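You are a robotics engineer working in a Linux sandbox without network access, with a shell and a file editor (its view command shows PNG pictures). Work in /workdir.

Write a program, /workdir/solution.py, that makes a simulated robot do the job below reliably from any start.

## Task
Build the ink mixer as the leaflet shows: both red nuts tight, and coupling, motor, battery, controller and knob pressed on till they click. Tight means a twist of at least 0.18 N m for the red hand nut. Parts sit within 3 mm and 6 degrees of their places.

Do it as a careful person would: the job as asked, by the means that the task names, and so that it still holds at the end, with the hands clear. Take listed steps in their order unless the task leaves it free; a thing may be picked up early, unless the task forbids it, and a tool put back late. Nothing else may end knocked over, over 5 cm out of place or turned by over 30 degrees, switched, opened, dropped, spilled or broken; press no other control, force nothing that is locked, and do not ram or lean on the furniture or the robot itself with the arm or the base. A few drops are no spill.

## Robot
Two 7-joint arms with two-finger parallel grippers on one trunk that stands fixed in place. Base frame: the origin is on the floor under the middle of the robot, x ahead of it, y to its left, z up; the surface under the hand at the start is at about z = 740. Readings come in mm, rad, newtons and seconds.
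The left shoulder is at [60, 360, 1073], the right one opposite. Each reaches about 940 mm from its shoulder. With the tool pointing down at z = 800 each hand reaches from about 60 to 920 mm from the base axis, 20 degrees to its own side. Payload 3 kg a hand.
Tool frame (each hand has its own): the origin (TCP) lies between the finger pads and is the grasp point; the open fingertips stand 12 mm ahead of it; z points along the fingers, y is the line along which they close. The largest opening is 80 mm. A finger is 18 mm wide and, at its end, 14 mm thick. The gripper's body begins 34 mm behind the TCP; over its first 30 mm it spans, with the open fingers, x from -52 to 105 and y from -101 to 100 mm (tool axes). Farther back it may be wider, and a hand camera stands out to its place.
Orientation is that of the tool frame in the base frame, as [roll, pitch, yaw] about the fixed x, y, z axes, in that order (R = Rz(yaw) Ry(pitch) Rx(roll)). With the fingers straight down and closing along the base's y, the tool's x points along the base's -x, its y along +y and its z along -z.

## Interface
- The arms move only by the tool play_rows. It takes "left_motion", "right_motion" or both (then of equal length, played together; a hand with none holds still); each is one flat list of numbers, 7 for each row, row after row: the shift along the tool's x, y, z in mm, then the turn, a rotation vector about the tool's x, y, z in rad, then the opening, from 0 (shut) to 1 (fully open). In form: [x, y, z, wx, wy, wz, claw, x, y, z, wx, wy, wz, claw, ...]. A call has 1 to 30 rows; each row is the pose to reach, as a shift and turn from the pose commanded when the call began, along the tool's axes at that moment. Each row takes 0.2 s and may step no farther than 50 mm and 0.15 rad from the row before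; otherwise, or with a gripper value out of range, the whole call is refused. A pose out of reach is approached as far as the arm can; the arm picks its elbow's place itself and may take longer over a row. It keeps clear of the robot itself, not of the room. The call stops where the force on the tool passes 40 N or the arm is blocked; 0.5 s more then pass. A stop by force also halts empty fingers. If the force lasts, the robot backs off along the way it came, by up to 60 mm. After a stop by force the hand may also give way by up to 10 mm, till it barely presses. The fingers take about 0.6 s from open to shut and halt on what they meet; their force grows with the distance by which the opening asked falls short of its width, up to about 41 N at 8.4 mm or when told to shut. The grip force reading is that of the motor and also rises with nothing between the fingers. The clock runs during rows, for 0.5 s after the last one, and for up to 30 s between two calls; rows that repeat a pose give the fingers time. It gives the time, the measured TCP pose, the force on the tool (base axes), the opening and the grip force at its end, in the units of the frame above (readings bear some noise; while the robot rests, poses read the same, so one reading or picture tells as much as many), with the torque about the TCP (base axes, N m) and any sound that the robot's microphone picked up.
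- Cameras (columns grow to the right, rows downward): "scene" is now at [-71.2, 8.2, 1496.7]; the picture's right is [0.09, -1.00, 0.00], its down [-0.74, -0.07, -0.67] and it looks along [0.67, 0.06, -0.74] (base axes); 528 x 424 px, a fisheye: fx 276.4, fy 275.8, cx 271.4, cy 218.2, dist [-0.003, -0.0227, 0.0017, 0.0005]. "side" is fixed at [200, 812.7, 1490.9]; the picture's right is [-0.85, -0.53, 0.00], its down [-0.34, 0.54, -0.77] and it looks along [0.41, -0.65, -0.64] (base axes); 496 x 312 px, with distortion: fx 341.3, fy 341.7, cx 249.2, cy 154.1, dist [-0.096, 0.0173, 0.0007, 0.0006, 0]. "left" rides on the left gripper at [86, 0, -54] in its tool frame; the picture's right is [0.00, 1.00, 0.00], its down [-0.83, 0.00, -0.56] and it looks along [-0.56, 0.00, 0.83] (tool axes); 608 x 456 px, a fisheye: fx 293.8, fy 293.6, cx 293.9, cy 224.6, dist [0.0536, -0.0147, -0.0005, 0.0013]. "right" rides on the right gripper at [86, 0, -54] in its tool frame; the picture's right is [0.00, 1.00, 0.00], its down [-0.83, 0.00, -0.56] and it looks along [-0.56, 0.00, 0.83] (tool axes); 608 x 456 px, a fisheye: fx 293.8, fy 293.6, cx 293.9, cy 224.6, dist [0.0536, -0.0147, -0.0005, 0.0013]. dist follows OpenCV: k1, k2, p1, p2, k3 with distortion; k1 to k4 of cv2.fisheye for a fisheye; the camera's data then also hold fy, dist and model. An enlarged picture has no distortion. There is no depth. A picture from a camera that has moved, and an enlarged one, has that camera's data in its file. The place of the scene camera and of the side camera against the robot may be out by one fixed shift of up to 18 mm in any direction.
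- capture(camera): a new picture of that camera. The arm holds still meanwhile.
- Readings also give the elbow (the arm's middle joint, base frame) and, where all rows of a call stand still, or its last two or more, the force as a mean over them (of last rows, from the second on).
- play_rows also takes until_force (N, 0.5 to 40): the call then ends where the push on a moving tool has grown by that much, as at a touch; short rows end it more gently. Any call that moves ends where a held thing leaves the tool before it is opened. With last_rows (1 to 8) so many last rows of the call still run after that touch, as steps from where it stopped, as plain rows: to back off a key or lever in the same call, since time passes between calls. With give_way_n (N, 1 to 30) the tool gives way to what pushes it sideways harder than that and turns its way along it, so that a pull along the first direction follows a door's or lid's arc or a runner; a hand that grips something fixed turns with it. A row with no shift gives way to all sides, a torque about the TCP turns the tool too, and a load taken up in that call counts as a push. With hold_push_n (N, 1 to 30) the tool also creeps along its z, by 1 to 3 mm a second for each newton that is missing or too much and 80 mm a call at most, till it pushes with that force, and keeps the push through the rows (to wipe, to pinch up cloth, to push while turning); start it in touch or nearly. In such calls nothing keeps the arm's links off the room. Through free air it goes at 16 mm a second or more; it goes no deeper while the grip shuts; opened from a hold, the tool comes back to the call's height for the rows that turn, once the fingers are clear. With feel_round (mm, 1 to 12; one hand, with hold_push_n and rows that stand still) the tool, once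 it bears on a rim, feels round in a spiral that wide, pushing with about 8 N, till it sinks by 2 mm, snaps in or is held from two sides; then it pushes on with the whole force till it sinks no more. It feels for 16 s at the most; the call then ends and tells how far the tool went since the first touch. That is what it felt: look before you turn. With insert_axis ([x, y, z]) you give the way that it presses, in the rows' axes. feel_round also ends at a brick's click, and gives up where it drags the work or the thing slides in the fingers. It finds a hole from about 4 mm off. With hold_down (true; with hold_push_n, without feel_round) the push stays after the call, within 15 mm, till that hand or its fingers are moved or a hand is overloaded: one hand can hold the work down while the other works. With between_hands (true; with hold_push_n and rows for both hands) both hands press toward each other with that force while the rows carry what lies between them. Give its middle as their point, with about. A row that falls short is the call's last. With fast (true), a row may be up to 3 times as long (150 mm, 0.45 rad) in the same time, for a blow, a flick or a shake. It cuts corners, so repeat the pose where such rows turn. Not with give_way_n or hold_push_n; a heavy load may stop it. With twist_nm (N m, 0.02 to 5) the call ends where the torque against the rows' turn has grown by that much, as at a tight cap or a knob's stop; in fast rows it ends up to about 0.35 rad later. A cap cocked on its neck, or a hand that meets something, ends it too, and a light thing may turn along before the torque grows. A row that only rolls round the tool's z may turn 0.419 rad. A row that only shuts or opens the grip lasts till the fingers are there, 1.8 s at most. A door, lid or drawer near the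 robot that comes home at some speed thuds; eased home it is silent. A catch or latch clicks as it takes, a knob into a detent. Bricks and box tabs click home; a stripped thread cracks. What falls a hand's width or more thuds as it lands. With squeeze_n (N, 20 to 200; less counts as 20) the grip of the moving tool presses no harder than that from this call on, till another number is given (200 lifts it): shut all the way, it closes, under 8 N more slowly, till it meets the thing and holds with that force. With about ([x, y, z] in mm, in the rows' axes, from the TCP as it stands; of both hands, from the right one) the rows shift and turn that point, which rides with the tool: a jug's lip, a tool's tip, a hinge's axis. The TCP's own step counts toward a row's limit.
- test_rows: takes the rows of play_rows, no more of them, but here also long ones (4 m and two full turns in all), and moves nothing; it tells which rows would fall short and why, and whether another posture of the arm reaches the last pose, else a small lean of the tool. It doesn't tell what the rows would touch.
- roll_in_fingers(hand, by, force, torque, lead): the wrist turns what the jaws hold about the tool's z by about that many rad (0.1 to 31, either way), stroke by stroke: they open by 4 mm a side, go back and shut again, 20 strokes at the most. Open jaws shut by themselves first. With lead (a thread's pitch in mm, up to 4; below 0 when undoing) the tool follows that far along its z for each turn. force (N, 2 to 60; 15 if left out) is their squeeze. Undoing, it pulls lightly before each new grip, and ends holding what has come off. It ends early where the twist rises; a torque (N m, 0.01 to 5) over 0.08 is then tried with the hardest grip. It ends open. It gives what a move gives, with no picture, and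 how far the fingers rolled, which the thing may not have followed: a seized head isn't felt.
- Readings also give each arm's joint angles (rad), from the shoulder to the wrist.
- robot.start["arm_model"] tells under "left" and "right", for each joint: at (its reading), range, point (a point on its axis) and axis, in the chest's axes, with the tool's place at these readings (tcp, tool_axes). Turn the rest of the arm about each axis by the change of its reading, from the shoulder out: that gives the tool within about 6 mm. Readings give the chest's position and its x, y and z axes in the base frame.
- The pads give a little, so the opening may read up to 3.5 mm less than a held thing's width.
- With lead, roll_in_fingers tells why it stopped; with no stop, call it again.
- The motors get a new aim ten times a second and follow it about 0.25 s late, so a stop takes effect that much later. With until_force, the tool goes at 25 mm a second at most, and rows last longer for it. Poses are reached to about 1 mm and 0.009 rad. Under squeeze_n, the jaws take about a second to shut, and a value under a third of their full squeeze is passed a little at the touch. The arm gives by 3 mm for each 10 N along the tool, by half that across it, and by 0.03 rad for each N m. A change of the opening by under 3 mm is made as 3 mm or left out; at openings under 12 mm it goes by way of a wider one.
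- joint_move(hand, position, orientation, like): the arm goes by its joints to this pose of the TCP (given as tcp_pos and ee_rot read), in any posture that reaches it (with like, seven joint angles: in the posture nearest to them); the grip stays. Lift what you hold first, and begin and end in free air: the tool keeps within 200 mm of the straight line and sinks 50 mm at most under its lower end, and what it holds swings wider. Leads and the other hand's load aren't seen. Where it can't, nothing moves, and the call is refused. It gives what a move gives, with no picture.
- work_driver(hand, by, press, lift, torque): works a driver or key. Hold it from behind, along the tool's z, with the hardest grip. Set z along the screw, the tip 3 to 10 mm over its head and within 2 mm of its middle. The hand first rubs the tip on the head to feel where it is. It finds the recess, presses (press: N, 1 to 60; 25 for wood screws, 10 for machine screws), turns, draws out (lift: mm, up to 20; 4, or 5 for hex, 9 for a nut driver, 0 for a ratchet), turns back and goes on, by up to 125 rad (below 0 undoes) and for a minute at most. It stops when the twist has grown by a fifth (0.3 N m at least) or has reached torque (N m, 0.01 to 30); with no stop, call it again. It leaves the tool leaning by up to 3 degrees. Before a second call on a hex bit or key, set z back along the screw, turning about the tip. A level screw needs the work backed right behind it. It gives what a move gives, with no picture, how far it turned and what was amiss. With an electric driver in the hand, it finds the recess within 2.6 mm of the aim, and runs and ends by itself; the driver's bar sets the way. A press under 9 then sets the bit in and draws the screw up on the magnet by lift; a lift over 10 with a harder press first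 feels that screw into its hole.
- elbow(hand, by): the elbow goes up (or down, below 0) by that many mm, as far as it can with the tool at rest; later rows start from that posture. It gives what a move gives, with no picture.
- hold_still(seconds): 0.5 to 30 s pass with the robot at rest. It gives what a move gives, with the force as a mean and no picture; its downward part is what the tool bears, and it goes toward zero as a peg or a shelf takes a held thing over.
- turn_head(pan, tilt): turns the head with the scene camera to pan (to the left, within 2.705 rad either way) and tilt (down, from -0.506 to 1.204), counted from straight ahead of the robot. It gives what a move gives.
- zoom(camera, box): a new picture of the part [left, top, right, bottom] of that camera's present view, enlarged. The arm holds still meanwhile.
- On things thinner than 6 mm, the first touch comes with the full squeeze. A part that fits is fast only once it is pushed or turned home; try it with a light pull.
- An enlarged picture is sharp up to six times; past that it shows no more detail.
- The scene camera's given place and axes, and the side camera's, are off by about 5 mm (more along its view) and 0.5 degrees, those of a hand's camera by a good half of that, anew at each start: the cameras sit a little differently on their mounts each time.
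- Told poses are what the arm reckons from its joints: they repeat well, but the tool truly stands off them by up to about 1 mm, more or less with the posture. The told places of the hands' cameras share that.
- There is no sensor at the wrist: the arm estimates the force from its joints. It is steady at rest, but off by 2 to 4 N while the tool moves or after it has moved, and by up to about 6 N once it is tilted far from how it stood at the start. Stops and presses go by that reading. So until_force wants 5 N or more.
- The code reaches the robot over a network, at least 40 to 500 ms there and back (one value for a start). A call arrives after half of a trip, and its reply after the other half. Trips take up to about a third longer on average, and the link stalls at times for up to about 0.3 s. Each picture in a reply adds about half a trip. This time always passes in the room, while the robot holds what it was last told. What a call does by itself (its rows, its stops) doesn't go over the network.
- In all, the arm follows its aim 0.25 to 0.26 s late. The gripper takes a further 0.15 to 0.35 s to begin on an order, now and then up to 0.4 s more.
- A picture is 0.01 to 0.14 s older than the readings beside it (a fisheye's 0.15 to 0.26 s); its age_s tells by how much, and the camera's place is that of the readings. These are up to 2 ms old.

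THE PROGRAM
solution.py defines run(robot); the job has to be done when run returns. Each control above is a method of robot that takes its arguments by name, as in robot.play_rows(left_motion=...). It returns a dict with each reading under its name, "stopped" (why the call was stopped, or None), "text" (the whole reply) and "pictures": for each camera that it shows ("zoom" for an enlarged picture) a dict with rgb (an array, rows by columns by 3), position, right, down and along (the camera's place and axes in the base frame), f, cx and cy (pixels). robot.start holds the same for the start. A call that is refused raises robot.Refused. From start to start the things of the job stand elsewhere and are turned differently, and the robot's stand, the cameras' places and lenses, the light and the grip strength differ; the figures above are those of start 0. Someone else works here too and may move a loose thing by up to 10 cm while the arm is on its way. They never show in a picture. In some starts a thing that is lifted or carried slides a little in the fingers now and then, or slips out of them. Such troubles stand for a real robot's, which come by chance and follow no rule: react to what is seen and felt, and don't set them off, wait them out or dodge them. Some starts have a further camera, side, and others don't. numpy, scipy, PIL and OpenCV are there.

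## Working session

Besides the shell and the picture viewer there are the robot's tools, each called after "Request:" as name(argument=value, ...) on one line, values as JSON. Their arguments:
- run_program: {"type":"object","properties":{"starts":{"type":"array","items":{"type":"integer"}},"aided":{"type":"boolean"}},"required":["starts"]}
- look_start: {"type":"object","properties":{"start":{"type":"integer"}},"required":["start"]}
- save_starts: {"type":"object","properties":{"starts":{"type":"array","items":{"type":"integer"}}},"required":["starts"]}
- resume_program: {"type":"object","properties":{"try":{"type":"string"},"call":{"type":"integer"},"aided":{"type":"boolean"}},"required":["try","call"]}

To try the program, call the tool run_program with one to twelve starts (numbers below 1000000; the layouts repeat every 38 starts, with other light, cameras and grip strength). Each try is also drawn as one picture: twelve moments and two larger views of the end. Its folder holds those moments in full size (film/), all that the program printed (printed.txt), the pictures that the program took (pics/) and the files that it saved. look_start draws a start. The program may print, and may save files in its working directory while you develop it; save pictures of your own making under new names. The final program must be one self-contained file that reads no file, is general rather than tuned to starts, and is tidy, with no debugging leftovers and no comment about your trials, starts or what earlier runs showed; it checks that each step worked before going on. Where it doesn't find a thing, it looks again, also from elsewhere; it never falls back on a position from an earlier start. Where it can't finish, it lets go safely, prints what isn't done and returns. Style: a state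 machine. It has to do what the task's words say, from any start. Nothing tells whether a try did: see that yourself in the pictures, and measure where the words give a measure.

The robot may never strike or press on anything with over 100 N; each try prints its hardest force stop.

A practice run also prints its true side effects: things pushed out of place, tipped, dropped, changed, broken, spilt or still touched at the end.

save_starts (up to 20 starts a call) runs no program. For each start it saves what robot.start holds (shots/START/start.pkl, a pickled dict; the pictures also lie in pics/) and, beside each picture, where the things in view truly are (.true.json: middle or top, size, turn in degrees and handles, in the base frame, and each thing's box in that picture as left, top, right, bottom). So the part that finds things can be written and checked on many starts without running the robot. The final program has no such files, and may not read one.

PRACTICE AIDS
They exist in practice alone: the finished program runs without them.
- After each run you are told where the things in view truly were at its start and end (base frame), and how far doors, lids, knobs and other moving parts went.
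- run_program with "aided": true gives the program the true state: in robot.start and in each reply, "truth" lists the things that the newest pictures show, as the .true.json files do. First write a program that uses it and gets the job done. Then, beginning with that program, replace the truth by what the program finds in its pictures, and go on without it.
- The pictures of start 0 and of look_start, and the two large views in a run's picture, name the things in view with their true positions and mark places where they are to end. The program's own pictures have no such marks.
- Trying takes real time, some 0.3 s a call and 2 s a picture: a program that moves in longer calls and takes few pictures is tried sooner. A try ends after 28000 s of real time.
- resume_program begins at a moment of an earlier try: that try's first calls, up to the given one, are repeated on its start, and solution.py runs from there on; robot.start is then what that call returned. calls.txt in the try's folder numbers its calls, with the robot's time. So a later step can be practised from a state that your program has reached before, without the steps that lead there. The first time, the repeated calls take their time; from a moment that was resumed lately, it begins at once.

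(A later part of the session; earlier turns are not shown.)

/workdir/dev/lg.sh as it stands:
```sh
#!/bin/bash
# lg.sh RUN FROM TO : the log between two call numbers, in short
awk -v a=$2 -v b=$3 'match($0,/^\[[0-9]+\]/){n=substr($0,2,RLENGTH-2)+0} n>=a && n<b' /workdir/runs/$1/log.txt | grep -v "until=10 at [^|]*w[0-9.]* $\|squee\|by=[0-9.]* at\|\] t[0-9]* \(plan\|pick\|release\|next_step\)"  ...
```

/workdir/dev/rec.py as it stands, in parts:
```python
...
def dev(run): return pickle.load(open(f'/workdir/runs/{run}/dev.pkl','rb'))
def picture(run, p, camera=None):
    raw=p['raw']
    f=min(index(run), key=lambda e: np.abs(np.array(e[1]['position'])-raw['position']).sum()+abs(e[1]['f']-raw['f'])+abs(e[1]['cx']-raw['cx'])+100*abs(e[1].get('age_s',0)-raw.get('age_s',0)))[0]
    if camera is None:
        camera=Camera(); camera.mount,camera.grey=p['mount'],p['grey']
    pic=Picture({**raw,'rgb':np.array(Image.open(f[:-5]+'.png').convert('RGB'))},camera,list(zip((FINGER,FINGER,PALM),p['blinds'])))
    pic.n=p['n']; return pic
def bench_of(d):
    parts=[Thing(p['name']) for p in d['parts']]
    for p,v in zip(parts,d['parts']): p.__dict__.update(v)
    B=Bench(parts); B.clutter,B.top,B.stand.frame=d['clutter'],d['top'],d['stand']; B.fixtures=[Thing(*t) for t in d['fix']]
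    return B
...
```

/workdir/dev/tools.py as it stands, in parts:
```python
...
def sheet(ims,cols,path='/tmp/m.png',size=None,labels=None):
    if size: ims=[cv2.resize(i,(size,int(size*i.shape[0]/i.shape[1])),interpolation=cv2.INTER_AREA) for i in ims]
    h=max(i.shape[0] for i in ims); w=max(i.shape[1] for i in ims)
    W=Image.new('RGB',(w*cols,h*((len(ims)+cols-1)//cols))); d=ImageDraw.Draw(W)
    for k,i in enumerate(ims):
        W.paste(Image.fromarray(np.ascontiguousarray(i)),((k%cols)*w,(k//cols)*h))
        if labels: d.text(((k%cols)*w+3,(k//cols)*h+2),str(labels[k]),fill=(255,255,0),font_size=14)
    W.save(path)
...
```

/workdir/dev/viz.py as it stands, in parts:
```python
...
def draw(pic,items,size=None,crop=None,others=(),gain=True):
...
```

```bash
cd /workdir && sed -n 1,6p runs/031_start143/log.txt | cut -c1-330; dev/lg.sh 031_start143 200 500 220 | head -70
```

```text
[0] t0 survey 
     tune [3, 5, 7, 9, 11, 13, 16, 18, 20, 22, 24, 27] True sh0.50 d[748.6, 171.7, 740.0]
     read_survey [3, 5, 7, 9, 11, 13, 16, 18, 20, 22, 24, 27] True
     found bea(830,551 L0) pad(795,453 L0) lid(779,361 L1) spa(687,466 L0) spa(670,563 L0) bri(806,-99 L0) bus(747,613 L3) nut(411,-78 L2) nut(569,43 L92) cou(495,453 L1) mot(508,294 L89) bat(749,-289 L75) con(681,-116 L1) kno(571,-268 L1)
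     mounts [([1.6, 2.9, -0.1], [-1.0, -2.0, -3.0]), ([1.0, 1.2, 0.2], [-3.0, -5.0, -2.0])] stand [748.7, 171.5, 740.0]
[27] t62 next_step 
[208] t407 carry beaker
measure_hold [211] True sh0.86 d[0.2, -0.5, -0.0] rot[4.0, 12.0, -1.0]
track_mixer [211] True sh0.74 d[-0.5, -0.3, -0.0] rot[4.0, 1.0, 2.0]
measure_hold [214] True sh0.89 d[0.1, 0.3, -0.1] rot[0.0, -1.0, -0.0]
track_mixer [214] True sh0.83 d[0.6, -0.2, -0.1] rot[-1.0, -2.0, -2.0]
[214] t417 insert beaker
#216 l until=7 at [548.2, 201.9, 798.2] F[-2.0, -1.0, 3.0] w54.1 
[218] t424 check beaker
#219 r  at [499.6, -165.7, 986.9] F[0.0, 0.0, -1.0] w80.0 right hand out of reach, approached as far as the arm can: row 2 (row 2: joint 5, 6 at its end (1 is at the shoulder); short by 10.0 mm and 0.035 rad)
#221 r  at [499.8, -172.8, 986.8] F[0.0, 0.0, 0.0] w80.0 right hand out of reach, approached as far as the arm can: row 2 (row 2: joint 5, 6 at its end (1 is at the shoulder); short by 11.0 mm and 0.035 rad)
REFUSED play_rows row 1 steps farther than a row can; nothing moved
#222 r  at [499.8, -172.8, 986.8] F[0.0, 0.0, 0.0] w80.0 row 1 steps farther than a row can; nothing moved
TRAVEL SHORT right miss 526 to [540.0, -580.0, 1060.0] tilt 0 joints [-0.44, 0.22, 0.71, 2.08, -2.84, -0.57, -2.12]
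#226 r  at [499.2, -180.9, 986.8] F[-0.0, 0.0, 1.0] w80.0 right hand out of reach, approached as far as the arm can: row 2 (row 2: joint 5, 6 at its end (1 is at the shoulder); short by 9.0 mm and 0.035 rad)
#228 r  at [499.3, -186.4, 987.0] F[-0.0, 1.0, -0.0] w80.0 right hand out of reach, approached as far as the arm can: row 2 (row 2: joint 5, 6 at its end (1 is at the shoulder); short by 12.0 mm and 0.035 rad)
REFUSED play_rows row 1 steps farther than a row can; nothing moved
#229 r  at [499.3, -186.4, 987.0] F[-0.0, 1.0, -0.0] w80.0 row 1 steps farther than a row can; nothing moved
TRAVEL SHORT right miss 509 to [540.0, -580.0, 1060.0] tilt 0 joints [-0.48, 0.21, 0.72, 2.09, -2.83, -0.58, -2.19]
track_mixer [225, 231] True sh0.78 d[-0.0, 0.4, 0.2] rot[-1.0, -2.0, -0.0]
seat error [-0.4, 0.0, 0.6] [547.8, 202.3, 754.7] L0.1 sh0.77 ev234 sc0.54 
[231] t440 locate paddle
#232 r  at [500.2, -194.7, 986.7] F[0.0, 0.0, -0.0] w80.0 right hand out of reach, approached as far as the arm can: row 2 (row 2: joint 5, 6 at its end (1 is at the shoulder); short by 9.0 mm and 0.035 rad)
#234 r  at [500.1, -199.9, 986.4] F[0.0, 1.0, 0.0] w80.0 right hand out of reach, approached as far as the arm can: row 2 (row 2: joint 5, 6 at its end (1 is at the shoulder); short by 12.0 mm and 0.035 rad)
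REFUSED play_rows row 1 steps farther than a row can; nothing moved
#235 r  at [500.1, -199.9, 986.4] F[0.0, 1.0, 0.0] w80.0 row 1 steps farther than a row can; nothing moved
TRAVEL SHORT right miss 493 to [540.0, -580.0, 1060.0] tilt 0 joints [-0.58, 0.21, 0.79, 2.11, -2.85, -0.57, -2.24]
#238 r  at [499.3, -207.5, 986.5] F[1.0, 0.0, -0.0] w80.0 right hand out of reach, approached as far as the arm can: row 2 (row 2: joint 5, 6 at its end (1 is at the shoulder); short by 10.0 mm and 0.035 rad)
#240 r  at [499.6, -213.4, 986.4] F[0.0, 0.0, -0.0] w80.0 right hand out of reach, approached as far as the arm can: row 2 (row 2: joint 5, 6 at its end (1 is at the shoulder); short by 12.0 mm and 0.035 rad)
REFUSED play_rows row 1 steps farther than a row can; nothing moved
#241 r  at [499.6, -213.4, 986.4] F[0.0, 0.0, -0.0] w80.0 row 1 steps farther than a row can; nothing moved
TRAVEL SHORT right miss 477 to [540.0, -580.0, 1060.0] tilt 0 joints [-0.62, 0.19, 0.8, 2.13, -2.84, -0.57, -2.31]
recognise [237, 243] [794.8, 453.7, 748.6] L0.1 sh0.75 ev219 sc0.49 rival [793.9, 453.1, 749.0] L0.4 sh0.39 ev-6 sc0.25
SEAT left w12 z83 tilt 0->0 lean 0->0 to [548.0, 202.0]
#244 r  at [499.8, -221.1, 987.2] F[-1.0, 1.0, 0.0] w80.0 right hand out of reach, approached as far as the arm can: row 2 (row 2: joint 5, 6 at its end (1 is at the shoulder); short by 10.0 mm and 0.035 rad)
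#246 r  at [500.1, -227.1, 987.1] F[-1.0, 1.0, -0.0] w80.0 right hand out of reach, approached as far as the arm can: row 2 (row 2: joint 5, 6 at its end (1 is at the shoulder); short by 12.0 mm and 0.035 rad)
REFUSED play_rows row 1 steps farther than a row can; nothing moved
#247 r  at [500.1, -227.1, 987.1] F[-1.0, 1.0, -0.0] w80.0 row 1 steps farther than a row can; nothing moved
TRAVEL SHORT right miss 461 to [540.0, -580.0, 1060.0] tilt 0 joints [-0.66, 0.18, 0.81, 2.13, -2.83, -0.58, -2.38]
[253] t472 carry paddle
measure_hold [256] True sh0.69 d[0.1, -0.3, -0.3] rot[-0.0, -5.0, 1.0]
track_mixer [256] True sh0.66 d[-0.1, 0.1, 0.7] rot[2.0, -0.0, 0.0]
[256] t477 insert paddle
#258 l until=7 at [548.1, 202.4, 841.8] F[-0.0, 0.0, -1.0] w12.0 
[260] t486 check paddle
#261 r  at [499.8, -235.2, 987.3] F[1.0, 1.0, -0.0] w80.0 right hand out of reach, approached as far as the arm can: row 2 (row 2: joint 5, 6 at its end (1 is at the shoulder); short by 9.0 mm and 0.035 rad)
#263 r  at [499.9, -240.0, 987.3] F[0.0, -0.0, -0.0] w80.0 right hand out of reach, approached as far as the arm can: row 2 (row 2: joint 5, 6 at its end (1 is at the shoulder); short by 12.0 mm and 0.035 rad)
REFUSED play_rows row 1 steps farther than a row can; nothing moved
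#264 r  at [499.9, -240.0, 987.3] F[0.0, -0.0, -0.0] w80.0 row 1 steps farther than a row can; nothing moved
TRAVEL SHORT right miss 445 to [540.0, -580.0, 1060.0] tilt 0 joints [-0.76, 0.18, 0.89, 2.15, -2.86, -0.57, -2.41]
#268 r  at [499.8, -247.8, 987.3] F[1.0, 0.0, 1.0] w80.0 right hand out of reach, approached as far as the arm can: row 2 (row 2: joint 5, 6 at its end (1 is at the shoulder); short by 10.0 mm and 0.035 rad)
TRAVEL SHORT right miss 436 to [540.0, -580.0, 1060.0] tilt 0 joints [-0.78, 0.18, 0.89, 2.15, -2.84, -0.57, -2.46]
track_mixer [267, 270] True sh0.79 d[-0.1, -0.2, -0.4] rot[-0.0, 0.0, 0.0]
seat error [0.2, -1.3, 2.0] [547.6, 203.5, 761.0] L0.2 sh0.79 ev203 sc0.51 
[270] t496 locate lid
#271 r  at [500.3, -255.7, 987.6] F[-1.0, 1.0, 0.0] w80.0 right hand out of reach, approached as far as the arm can: row 2 (row 2: joint 5, 6 at its end (1 is at the shoulder); short by 10.0 mm and 0.035 rad)
TRAVEL SHORT right miss 426 to [540.0, -580.0, 1060.0] tilt 0 joints [-0.8, 0.17, 0.9, 2.16, -2.84, -0.57, -2.5]
#275 r  at [500.6, -264.4, 987.4] F[-0.0, 0.0, 0.0] w80.0 right hand out of reach, approached as far as the arm can: row 2 (row 2: joint 5, 6 at its end (1 is at the shoulder); short by 10.0 mm and 0.035 rad)
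TRAVEL SHORT right miss 416 to [540.0, -580.0, 1060.0] tilt 0 joints [-0.83, 0.16, 0.9, 2.16, -2.84, -0.57, -2.54]
recognise [274, 277] [779.0, 361.5, 748.5] L0.0 sh0.84 ev222 sc0.58 rival [777.2, 360.8, 769.9] L175.5 sh0.42 ev16 sc0.29
SEAT left w58 z22 tilt 30->30 lean 0->0 to [548.0, 202.0]
#278 r  at [500.7, -270.9, 987.2] F[0.0, -0.0, 0.0] w80.0 right hand out of reach, approached as far as the arm can: row 2 (row 2: joint 5, 6 at its end (1 is at the shoulder); short by 9.0 mm and 0.035 rad)
TRAVEL SHORT right miss 408 to [540.0, -580.0, 1060.0] tilt 0 joints [-0.85, 0.16, 0.9, 2.17, -2.82, -0.57, -2.59]
[284] t528 carry lid
measure_hold [287] True sh0.88 d[-0.5, -0.4, 0.5] rot[-0.0, -1.0, -0.0]
track_mixer [287] True sh0.80 d[0.2, 0.2, -0.3] rot[2.0, 0.0, -3.0]
[287] t534 insert lid
#289 l until=7 at [547.6, 203.9, 883.6] F[1.0, -1.0, -1.0] w55.5 
#290 l until=7 at [547.8, 202.8, 840.8] F[1.0, -1.0, -1.0] w55.5 
[292] t543 check lid
#293 r  at [501.1, -273.8, 988.7] F[-0.0, 0.0, 0.0] w80.0 right hand out of reach, approached as far as the arm can: row 2 (row 2: joint 5, 6 at its end (1 is at the shoulder); short by 15.0 mm and 0.035 rad)
```

```bash
cd /workdir && cat > dev/h1.py <<'EOF'
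from rec import *
ims=[]
for a in sys.argv[1:]:
    run,n=a.split(':')
    r=[r for r in dev(run)['recs'] if r['n']==int(n) and r['what']=='measure_hold'][0]
    B=bench_of(r['after']); p=B.parts[r['part']]; pic=picture(run,r['pics'][0])
    ims+=[cv2.resize(draw(pic,[]),(420,380)),cv2.resize(draw(pic,[(p.shape,p.frame)]),(420,380)),cv2.resize(draw(pic,[(p.shape,r['tool']@r['hold'])]),(420,380))]
sheet(ims,3)
EOF
grep -n "measure_hold.*rot\[-\?[0-9.]*, -\?1[0-9][0-9]" runs/026_start122/log.txt | cut -c1-120; python3 dev/h1.py 031_start138:190 026_start122:210; dev/lg.sh 031_start143 27 107 250 | head -40
```

```text
135:     measure_hold [210] True sh0.66 d[-5.3, -0.1, 18.1] rot[0.0, -184.0, 0.0]
158:     measure_hold [241] True sh0.41 d[6.6, 0.1, -3.2] rot[-4.0, -164.0, 6.0]
[27] t62 clear_lane 
[27] t62 locate motor
recognise [31, 33] [549.9, 297.5, 766.0] L90.6 sh0.56 ev192 sc0.41 rival [433.0, 290.5, 767.2] L91.8 sh0.45 ev64 sc0.31
STAGE right w48 z63 tilt 43->-48 lean 91->0 to [500.0, -170.0]
[42] t137 set_down motor
measure_hold [46] True sh0.74 d[-0.5, 0.2, 0.6] rot[-0.0, -17.0, 0.0]
#47 r until=8 at [500.7, -170.2, 807.2] F[-1.0, -3.0, 0.0] w48.1 
#48 r until=5 at [500.3, -170.0, 803.8] F[-1.0, -1.0, -0.0] w48.1 row 6: TOUCH
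[50] t152 clear_lane 
[50] t152 draw_stand 
#51 r  at [499.7, -170.1, 868.2] F[-2.0, -2.0, 0.0] w58.0 right hand out of reach, approached as far as the arm can: row 2 (row 2: joint 5, 6 at its end (1 is at the shoulder); short by 11.0 mm and 0.017 rad)
REFUSED play_rows row 1 steps farther than a row can; nothing moved
#52 r  at [499.7, -170.1, 868.2] F[-2.0, -2.0, 0.0] w58.0 row 1 steps farther than a row can; nothing moved
TRAVEL SHORT right miss 627 to [540.0, -580.0, 1060.0] tilt 0 joints [-0.74, 0.92, 0.9, 1.96, -2.87, -0.57, 1.27]
track_mixer [56] True sh0.85 d[0.4, 1.1, 0.5] rot[-2.0, 0.0, 1.0]
track_mixer [85] False sh0.14 d[0.0, 0.0, 0.0] rot[0.0, -0.0, -0.0]
#86 r  at [497.8, -168.9, 881.9] F[-0.0, -2.0, -0.0] w58.0 right hand out of reach, approached as far as the arm can: row 2 (row 2: joint 5, 6 at its end (1 is at the shoulder); short by 30.0 mm and 0.017 rad)
REFUSED play_rows row 1 steps farther than a row can; nothing moved
#87 r  at [497.8, -168.9, 881.9] F[-0.0, -2.0, -0.0] w58.0 row 1 steps farther than a row can; nothing moved
TRAVEL SHORT right miss 622 to [540.0, -580.0, 1060.0] tilt 0 joints [-0.75, 0.88, 0.91, 1.98, -2.84, -0.58, 1.27]
#92 r  at [496.5, -167.2, 898.0] F[-1.0, -2.0, -0.0] w58.0 right hand out of reach, approached as far as the arm can: row 2 (row 2: joint 5, 6 at its end (1 is at the shoulder); short by 35.0 mm and 0.017 rad)
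REFUSED play_rows row 1 steps farther than a row can; nothing moved
#93 r  at [496.5, -167.2, 898.0] F[-1.0, -2.0, -0.0] w58.0 row 1 steps farther than a row can; nothing moved
TRAVEL SHORT right miss 618 to [540.0, -580.0, 1060.0] tilt 0 joints [-0.79, 0.86, 0.97, 2.0, -2.86, -0.57, 1.32]
#96 r  at [495.1, -166.5, 911.1] F[-0.0, -2.0, 1.0] w58.0 right hand out of reach, approached as far as the arm can: row 2 (row 2: joint 5, 6 at its end (1 is at the shoulder); short by 30.0 mm and 0.017 rad)
REFUSED play_rows row 1 steps farther than a row can; nothing moved
#97 r  at [495.1, -166.5, 911.1] F[-0.0, -2.0, 1.0] w58.0 row 1 steps farther than a row can; nothing moved
TRAVEL SHORT right miss 614 to [540.0, -580.0, 1060.0] tilt 0 joints [-0.81, 0.82, 0.99, 2.02, -2.84, -0.57, 1.31]
#103 r  at [493.8, -165.9, 923.2] F[-0.0, -1.0, -0.0] w58.0 right hand out of reach, approached as far as the arm can: row 2 (row 2: joint 5, 6 at its end (1 is at the shoulder); short by 26.0 mm and 0.017 rad)
REFUSED play_rows row 1 steps farther than a row can; nothing moved
#104 r  at [493.8, -165.9, 923.2] F[-0.0, -1.0, -0.0] w58.0 row 1 steps farther than a row can; nothing moved
TRAVEL SHORT right miss 611 to [540.0, -580.0, 1060.0] tilt 0 joints [-0.84, 0.81, 1.03, 2.03, -2.86, -0.58, 1.35]
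tune [91, 95, 102, 106] True sh0.48 d[40.7, -0.8, -0.5]
[106] t246 draw_stand 
#107 r  at [492.6, -165.0, 936.8] F[-0.0, -2.0, 1.0] w58.0 right hand out of reach, approached as far as the arm can: row 2 (row 2: joint 5, 6 at its end (1 is at the shoulder); short by 32.0 mm and 0.017 rad)
REFUSED play_rows row 1 steps farther than a row can; nothing moved
#108 r  at [492.6, -165.0, 936.8] F[-0.0, -2.0, 1.0] w58.0 row 1 steps farther than a row can; nothing moved
TRAVEL SHORT right miss 607 to [540.0, -580.0, 1060.0] tilt 0 joints [-0.86, 0.77, 1.06, 2.05, -2.82, -0.58, 1.35]
track_mixer [110] True sh0.77 d[0.4, 0.4, 0.4] rot[-2.0, -0.0, 2.0]
track_mixer [121] True sh0.78 d[-0.3, 1.6, -0.2] rot[0.0, 0.0, -73.0]
```

View /tmp/m.png

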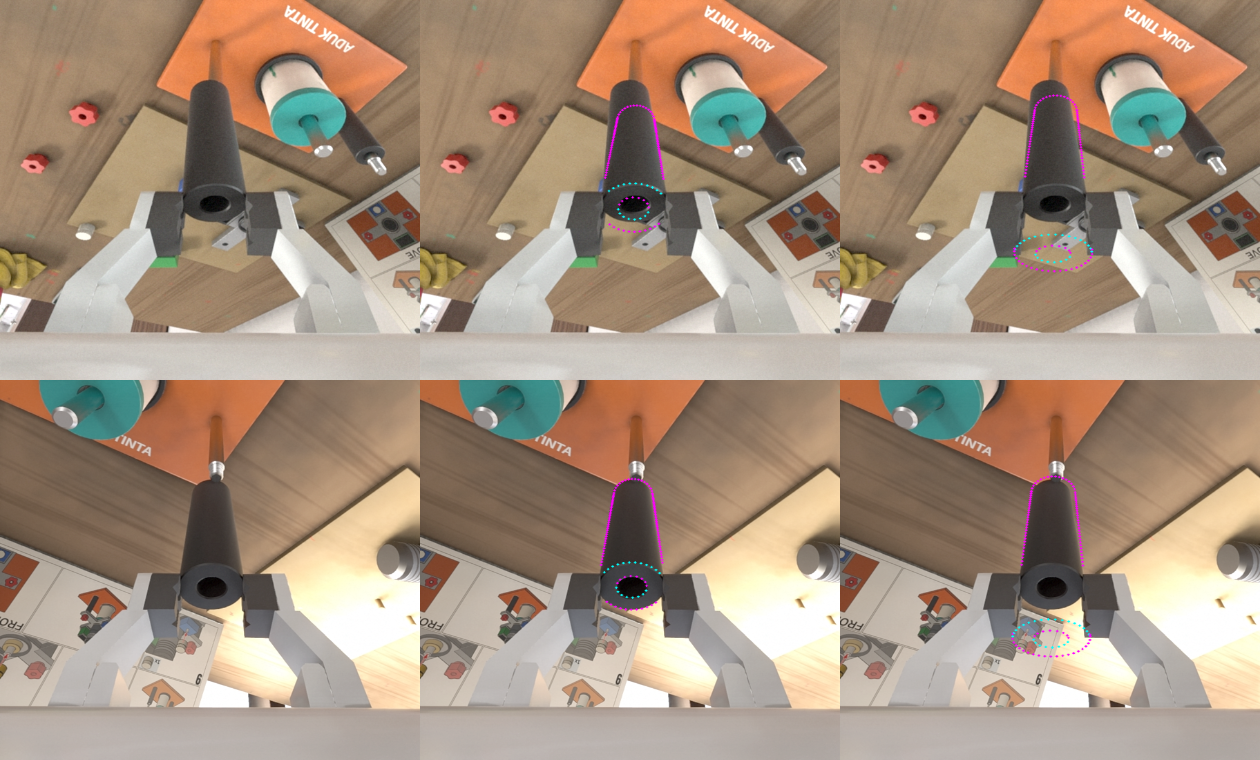

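```bash
cd /workdir && wc -l src/* && cat src/30_arm.py
```

```text
   111 src/00_head.py
   210 src/10_shapes.py
   151 src/15_parts.py
   346 src/20_vision.py
   287 src/25_bench.py
   244 src/30_arm.py
   244 src/40_plan.py
    96 src/45_scout.py
   423 src/50_job.py
  2112 total

# ------------------------------------------------------------------ arms

DOWN = pose(rotation=np.diag([-1.0, 1.0, -1.0]))
WIDE, GENTLE = 80.0, 0.33


def tool_at(position, yaw=0.0, pitch=0.0):
    """A tool pose pointing down, turned by yaw and then pitched about its closing line."""
    return pose(position) @ turn("z", yaw) @ DOWN @ turn("y", pitch)


class Linkage:
    """The kinematics of one arm, for many postures at a time."""

    def __init__(self, model, chest):
        self.axes = np.array(model["axis"]) @ chest[:3, :3].T
        self.points = place(chest, np.array(model["point"]))
        self.rest = np.array(model["at"])
        self.low, self.high = np.array(model["range"]).T
        self.tool = chest @ pose(model["tcp"], Rotation.from_matrix(np.array(model["tool_axes"]).T).as_matrix())
        self.skews = np.cross(np.eye(3)[None], unit(self.axes)[:, None])

    def forward(self, joints):
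        """The tool's poses, and the joints' axes and points."""
        rotation, origin = np.tile(np.eye(3), (len(joints), 1, 1)), np.zeros((len(joints), 3))
        axes, points = [], []
        for axis, point, skew, angle in zip(self.axes, self.points, self.skews, (joints - self.rest).T):
            axes.append(rotation @ axis)
            points.append(rotation @ point + origin)
            angle = angle[:, None, None]
            rotation = rotation @ (np.eye(3) + np.sin(angle) * skew + (1 - np.cos(angle)) * (skew @ skew))
            origin = points[-1] - rotation @ point
        tools = np.tile(np.eye(4), (len(joints), 1, 1))
        tools[:, :3, :3], tools[:, :3, 3] = rotation, origin
        return tools @ self.tool, np.stack(axes, 1), np.stack(points, 1)

    def solve(self, targets, seed=None, rounds=30):
        """Elbow-up postures for tool poses, and by how many mm each misses."""
        if seed is None:
            bearing = heading(targets[:, :3, 3] - self.points[0]) * self.axes[0, 2]
            seed = np.tile((0, 0.4, 0, 1.9, 0, 0.9, 0), (len(targets), 1)) + np.outer(bearing, np.eye(7)[0])
            x = np.einsum("nij,ni->nj", self.forward(seed)[0][:, :3, :3], targets[:, :3, 0])
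            seed[:, 6] += heading(x) * self.roll_sign
        joints = np.broadcast_to(seed, (len(targets), 7)).copy()
        middle, half = (self.high + self.low) / 2, (self.high - self.low) / 2
        for _ in range(rounds):
            tools, axes, points = self.forward(joints)
            error = np.c_[(targets[:, :3, 3] - tools[:, :3, 3]) / 300, vector_of(targets[:, :3, :3] @ tools[:, :3, :3].transpose(0, 2, 1))]
            jacobian = np.concatenate([np.cross(axes, tools[:, None, :3, 3] - points) / 300, axes], 2)
            ease = -0.3 * ((joints - middle) / half) ** 7 * (1, 1, 1, 0, 1, 1, 0) - 0.1 * joints * (0, 0, 1, 0, 0.3, 0, 0)
            wanted = error - np.einsum("nji,nj->ni", jacobian, ease)
            gram = jacobian.transpose(0, 2, 1) @ jacobian + 1e-3 * np.eye(6)
            step = ease + (jacobian @ np.linalg.solve(gram, wanted[..., None]))[..., 0]
            joints += step * np.minimum(1, 0.4 / (np.abs(step).max(1, keepdims=True) + 1e-9))
            joints[:, :6] = np.clip(joints[:, :6], self.low[:6] + 0.05, self.high[:6] - 0.05)
        joints[:, 6] = middle[6] + wrap(joints[:, 6] - middle[6])
        return joints, 300 * length(error)

    def balls(self, joints):
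        """The centres of balls, BALL mm in radius, that fill the wrist and the forearm."""
        _, axes, points = self.forward(joints)
        wrist, across = points[:, 5], axes[:, 5]
        return np.stack([wrist + along * (points[:, 3] - wrist) + aside * across
                         for along, width in ((0, 65), (0.25, 65), (0.5, 45), (0.75, 45), (1, 60)) for aside in (-width, width)], 1)

    @property
    def roll_sign(self):
        return np.sign(dot(self.axes[6], self.tool[:3, 2]))


class Link:
    """The line to the robot. Keeps the newest readings and the sounds heard."""

    def __init__(self, robot):
        self.robot, self.reply, self.sounds = robot, robot.start, []

    def call(self, control, **arguments):
        try:
            self.reply = {**self.reply, **getattr(self.robot, control)(**arguments)}
        except self.robot.Refused as refusal:
            self.reply = {**self.reply, "stopped": "refused", "text": str(refusal)}
        for line in self.reply["text"].lower().splitlines():
            if line.startswith("heard"):
                self.sounds += re.findall("snap|click|pop", line)
        return self.reply


class Arm:
    """One arm with its gripper and camera."""

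    def __init__(self, link, side):
        start = link.reply
        self.link, self.side = link, side
        self.out = 1 if side == "left" else -1
        self.linkage = Linkage(start["arm_model"][side], pose(start["chest position"], np.array(start["chest axes"]).T))
        self.shoulder = self.linkage.points[1]
        self.opening = WIDE
        self.camera, self.lens = Camera(), start["pictures"][side]
        self.eye = inverse(self.tool) @ Picture(self.lens, self.camera).told

    def reading(self, name):
        return np.array(self.link.reply[f"{self.side}_{name}"], float)

    @property
    def tool(self):
        return pose(self.reading("tcp_pos"), Rotation.from_euler("xyz", self.reading("ee_rot")).as_matrix())

    @property
    def width(self):
        return float(self.reading("gripper_width"))

    def span(self, points):
        """How far points are from the shoulder, seen from above."""
        return length((points - self.shoulder)[..., :2])

    def burden(self, tools, costs, relief, spare=14):
        """Adds to costs how awkward tool poses are; infinite where the arm has no room or no reach to spare."""
        linkage, targets = self.linkage, tools.copy()
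        targets[:, :3, 3] += spare * (unit((tools[:, :3, 3] - self.shoulder) * (1, 1, 0)) + UP)
        wrist = self.span(targets[:, :3, 3] - 210 * targets[:, :3, 2])
        strain, near = np.full(len(tools), np.inf), np.flatnonzero((wrist < 850) & np.isfinite(costs))
        if len(near):
            joints, miss = linkage.solve(targets[near])
            used = np.abs(2 * joints - linkage.high - linkage.low) / (linkage.high - linkage.low)
            room = relief.ball_room(linkage.balls(joints)) - 15
            strain[near] = np.where((miss < 1) & (used[:, 6] < 0.93) & (room > 5),
                                    2 * (used[:, 4:] ** 8).sum(1) + (np.maximum(wrist[near] - 680, 0) / 100) ** 2
                                    + np.maximum(60 - room, 0) / 20, np.inf)
        return costs + strain

    def play(self, frames, **options):
        """Plays tool poses as rows. Tells whether they ran to their end."""
        for first in range(0, len(frames), 30):
            steps = inverse(self.tool) @ np.array(frames[first:first + 30])
            rows = np.c_[steps[:, :3, 3], vector_of(steps), np.full(len(steps), self.opening / WIDE)]
            if self.link.call("play_rows", **{f"{self.side}_motion": rows.ravel().tolist()}, **options)["stopped"]:
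                return False
        return True

    def path(self, start, target, pace=1.0):
        """Eased poses on a straight line, rolling the way that the wrist allows."""
        tilt = vector_of(swing(start[:3, 2], target[:3, 2]))
        roll = heading((rotation_of(tilt) @ start[:3, :3]).T @ target[:3, 0])
        way = target[:3, 3] - start[:3, 3]
        if abs(roll) > 0.3:
            wrist = self.linkage.solve(np.array([start, target]))[0][:, 6]
            now = self.reading("joint angles")[6]
            wrist[0] = now + wrap(wrist[0] - now)
            roll += 2 * np.pi * round((self.linkage.roll_sign * (wrist[1] - wrist[0]) - roll) / (2 * np.pi))
        cruise = max(length(way) / 36, np.hypot(length(tilt), roll) / 0.115) / pace
        speeds = np.ones(1) if cruise < 0.3 else np.r_[0.5, np.ones(int(cruise)), 0.5]
        return [pose(start[:3, 3] + s * way, rotation_of(s * tilt) @ start[:3, :3]) @ turn("z", s * roll)
                for s in np.cumsum(speeds) / speeds.sum()]

    def move(self, target, pace=1.0, rest=0, **options):
        return self.play(self.path(self.tool, target, pace) + [target] * rest, **options)

    def travel(self, target, relief, load=None, opening=None):
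        """Goes up, across above everything on the way, and gently down. Tells whether it got there.

        load are points in the tool's frame; they get room to slide. A new opening is made once the hand is up.
        """
        opening = self.opening if opening is None else min(opening, WIDE)
        start, points = self.tool, hand_skin(max(self.width, opening))
        points = points if load is None else np.vstack([points, load])
        route = np.array([start] + self.path(start, target, 3 / 8))
        room = np.minimum(relief.grown(14).room(route, points),
                          relief.ball_room(self.linkage.balls(self.linkage.solve(route)[0])) - 20)
        level = (route[:, 2, 3] - room).max() + (12 if load is None else 32)
        if load is None and length(target[:2, 3] - start[:2, 3]) > 220:
            level = max(level, TABLE + 165)
        up, over = (shift(z=max(level - end[2, 3], 0)) @ end for end in (start, target))
        rise, descends, rest = self.path(start, up), level > target[2, 3], [target] * 2
        if opening != self.opening and room[0] < 0:
            if not self.play(rise):
                return False
            rise = []
        self.opening = opening
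        if not self.play(rise + self.path(up, over) + ([] if descends else rest)):
            return False
        if (self.raise_elbow() or descends) and not self.move(target, GENTLE, rest=2):
            return False
        if 3 < self.misses(target) < 25:
            self.move(target, GENTLE, rest=2)
        return self.misses(target) < 6

    def raise_elbow(self):
        """Lifts an elbow that has wandered down. Tells whether it had."""
        sag = self.linkage.forward(self.linkage.solve(self.tool[None])[0])[2][0, 3, 2] - self.reading("elbow")[2]
        if sag > 25:
            self.link.call("elbow", hand=self.side, by=float(sag))
        return sag > 25

    @property
    def twisted(self):
        """Whether the arm has wound itself up toward the end of a joint."""
        return np.abs(self.reading("joint angles")[[0, 2, 4]]).max() > 2.2

    def untwist(self):
        """Takes the plain posture for the tool's pose. The hand swings wide on the way."""
        self.link.call("joint_move", hand=self.side, position=self.reading("tcp_pos").tolist(),
                       orientation=self.reading("ee_rot").tolist(), like=self.linkage.solve(self.tool[None])[0][0].tolist())

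    def misses(self, target):
        error = inverse(target) @ self.tool
        return length(error[:3, 3]) + 100 * length(vector_of(error))

    def lift(self, height, **options):
        return self.move(shift(z=height) @ self.tool, **options)

    def push(self, force, rows=3, **options):
        """Pushes straight down with a force."""
        self.play([self.tool] * rows, hold_push_n=force, insert_axis=(-self.tool[2, :3]).tolist(), **options)

    def jaws(self, opening, **options):
        self.opening = float(np.clip(opening, 0, WIDE))
        self.play([self.tool] * 2, **options)

    def blinds(self):
        """The fingers and the palm, as things that hide others."""
        finger = shift(y=self.width / 2)
        return [(FINGER, self.tool @ finger), (FINGER, self.tool @ turn("z", np.pi) @ finger), (PALM, self.tool)]

    def look(self):
        data = self.link.call("capture", camera=self.side)["pictures"][self.side]
        return Picture(data, self.camera, self.blinds())

    def zoom(self, points, margin=10.0):
        """An enlarged picture of the place round some points."""
        view = Picture(self.lens, self.camera)
        view.told = self.tool @ self.eye
        pixels = view.pixels(points)
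        size = np.array(view.rgb.shape[1::-1])
        middle = ((pixels.min(0) + pixels.max(0)) / 2).clip(40, size - 40)
        half = np.clip(np.ptp(pixels, axis=0).max() / 2 + margin * view.scale(points.mean(0)), size[0] / 12, 200)
        box = np.r_[np.maximum(middle - half, 0), np.minimum(middle + half, size)]
        data = self.link.call("zoom", camera=self.side, box=box.tolist())["pictures"]["zoom"]
        return Picture(data, self.camera, self.blinds())

    def viewpoint(self, point, distance, yaw, pitch=0.0):
        """The tool pose that has a point a little above the middle of the camera's view."""
        tool = tool_at((0, 0, 0), yaw, pitch)
        return pose(point - place(tool @ self.eye, distance * np.array([0, -0.12, 1]))) @ tool
```

```bash
cd /workdir && cat src/45_scout.py src/00_head.py
```

```text
# ------------------------------------------------------------------ looking

class Scout:
    """Takes the hand cameras round the bench, one arm at a time, and notes what they show."""

    VIEWS = dict(left=((550, 400, 0), (600, 580, -90), (720, 620, -90), (800, 550, -135), (700, 300, -90), (750, 150, 45)),
                 right=((550, -150, 0), (600, -300, 90), (720, -300, 90), (800, -300, -45), (650, -50, -90), (650, 100, 135)))

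    def __init__(self, bench, planner):
        self.bench, self.planner, self.arms = bench, planner, planner.arms

    def park(self, arm):
        home = tool_at((540, 580 * arm.out, 1060))
        if arm.misses(home) > 20:
            arm.travel(home, self.bench.relief())
        if arm.twisted and arm.misses(home) < 80:
            arm.untwist()

    def call_up(self, arm):
        """Gives an arm the table to itself."""
        for each in self.arms:
            if each is not arm or each.twisted:
                self.park(each)

    def survey(self, aside=(0, 0)):
        """Wide pictures of the whole table."""
        pictures = []
        for arm in self.arms:
            self.call_up(arm)
            arm.opening = WIDE
            for x, y, yaw in self.VIEWS[arm.side]:
                arm.travel(tool_at((x + aside[0], y + aside[1], TABLE + 240), np.radians(yaw), 0.25), self.bench.relief())
                pictures.append(arm.look())
        return pictures

    def visit(self, arm, thing, earlier, distance):
        """Brings a camera to a new side of a thing."""
        self.call_up(arm)
        view = self.planner.viewpoint(arm, thing.middle, thing.points, earlier, distance, (thing,))
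        if view is None:
            return False
        if not arm.travel(view, self.bench.relief(), opening=WIDE):
            self.planner.failed.append(view)
        return arm.misses(view) < 40

    def tour(self, arm, thing, count, distance, margin=None):
        """Pictures of a thing from several sides: enlarged with a margin, or wide without one."""
        pictures = []
        for _ in range(count + 1):
            if len(pictures) < count and self.visit(arm, thing, pictures, distance):
                pictures.append(arm.look() if margin is None else arm.zoom(thing.points, margin))
        return pictures

    def look_round(self, thing):
        """Wide pictures of the place round where a thing was."""
        return self.tour(self.planner.nearest(thing.middle), thing, 4, 240)

    def tune_cameras(self):
        """Calibrates each camera closely on the stand. Tells whether it was where it was thought to be."""
        stand = self.bench.stand
        return any([self.bench.tune([stand.frame], self.tour(arm, stand, 3, 170, 0), (5, 3, 1.5, 1, 0.7)) for arm in self.arms[::-1]])

    def find_mixer(self):
        return self.bench.find_mixer(self.look_round(self.bench.stand)) or self.bench.find_mixer(self.survey())

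    def locate(self, part):
        """Looks closely at a loose part till it is clear how it lies. Tells whether it is there."""
        arm, pictures, best = self.planner.nearest(part.middle), [], Fit(None)
        for _ in range(4):
            if self.visit(arm, part, pictures, 110 + part.shape.radius):
                pictures.append(arm.zoom(part.points, 22))
            if len(pictures) > 1:
                best, rival = self.bench.recognise(part, pictures)
                if best.score < 0.24:
                    part.not_at.append(part.middle)
                    return False
                part.frame = best.frame
                if best.score > 0.36 and best.evidence - rival.evidence > 8 + 0.15 * best.evidence:
                    break
        if best.score > 0.33:
            part.not_at = []
        return best.score > 0.33

    def inspect(self, arm, part):
        """Looks from two sides at the mixer round a part. Gives the part's fit, or None if the mixer isn't there."""
        pictures, on_stand = self.tour(arm, part, 2, 120 + part.shape.radius, 40), inverse(self.bench.stand.frame) @ part.frame
        if not self.bench.track_mixer(pictures, doubted=[part]):
            return None
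        part.frame = self.bench.stand.frame @ on_stand
        others, reaches = self.bench.others(part), (4, 2, 1.2, 0.7)
        straight = appraise(part.kind, upright(part.frame, part.middle), pictures, others, reaches=reaches, freedom=FLAT)
        free = max((appraise(part.kind, shift(z=height) @ part.frame, pictures, others, reaches=reaches) for height in (0, 5, 10)),
                   key=lambda each: each.evidence)
        return free if free.evidence > straight.evidence + 4 + 0.03 * straight.extent else straight
"""Builds the ink mixer as its leaflet shows.

Every part is found by fitting its edges to pictures of the hand cameras. A part that lies
tipped or out of reach is first stood on a free spot of the table. It is then carried over its
place, measured in the fingers, set in by feel and checked in a new picture.
Lengths are in mm, angles in rad and poses 4 x 4 matrices in the base frame.
"""
import re
from collections import Counter
from functools import cached_property
from itertools import product

import cv2
import numpy as np
from scipy.ndimage import grey_dilation
from scipy.spatial import cKDTree
from scipy.spatial.transform import Rotation

TABLE = 740.0
BOARD = 748.0
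UP = np.array([0.0, 0.0, 1.0])


# ------------------------------------------------------------------ poses

def pose(position=(0, 0, 0), rotation=None):
    result = np.eye(4)
    result[:3, 3] = position
    if rotation is not None:
        result[:3, :3] = rotation
    return result


def turn(axis, angle):
    return pose(rotation=Rotation.from_euler(axis, angle).as_matrix())


def shift(x=0.0, y=0.0, z=0.0):
    return pose((x, y, z))


def rotation_of(vector):
    return cv2.Rodrigues(np.asarray(vector, float))[0]


def vector_of(rotation):
    return Rotation.from_matrix(rotation[..., :3, :3]).as_rotvec()


def inverse(frame):
    return np.linalg.inv(frame)


def place(frame, points):
    """Points given in a frame, as seen from outside it."""
    return points @ frame[:3, :3].T + frame[:3, 3]


def local(frame, points):
    """Points as seen from a frame."""
    return (points - frame[:3, 3]) @ frame[:3, :3]


def dot(a, b):
    return np.einsum("...i,...i->...", a, b)


def length(vectors):
    return np.sqrt(dot(vectors, vectors))


def unit(vectors):
    return vectors / (length(vectors)[..., None] + 1e-12)


def gaps(points, others):
    """How far each point is from the nearest of some others, seen from above."""
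    return cKDTree(others[:, :2]).query(points[:, :2])[0]


def wrap(angle, period=2 * np.pi):
    return (angle + period / 2) % period - period / 2


def heading(vector):
    return np.arctan2(vector[..., 1], vector[..., 0])


def lean(frame):
    """The angle between a frame's z axis and the vertical."""
    return np.arccos(np.clip(frame[..., 2, 2], -1, 1))


def swing(a, b):
    """The smallest rotation that takes direction a to direction b."""
    axis = np.cross(a, b)
    if length(axis) < 1e-9:
        axis = np.cross(a, (1.0, 0.0, 0.0) if abs(a[0]) < 0.9 else (0.0, 1.0, 0.0))
    return rotation_of(unit(axis) * np.arccos(np.clip(dot(a, b), -1, 1)))


def upright(frame, pivot):
    """A frame turned about a pivot till its z axis is vertical."""
    return nudged(frame, np.r_[0, 0, 0, vector_of(swing(frame[:3, 2], UP))], pivot)


def nudged(frame, step, pivot):
    """A frame shifted by step[:3] and turned by step[3:] about a pivot."""
    rotation = rotation_of(step[3:])
    return pose(pivot + step[:3] - rotation @ pivot, rotation) @ frame
```

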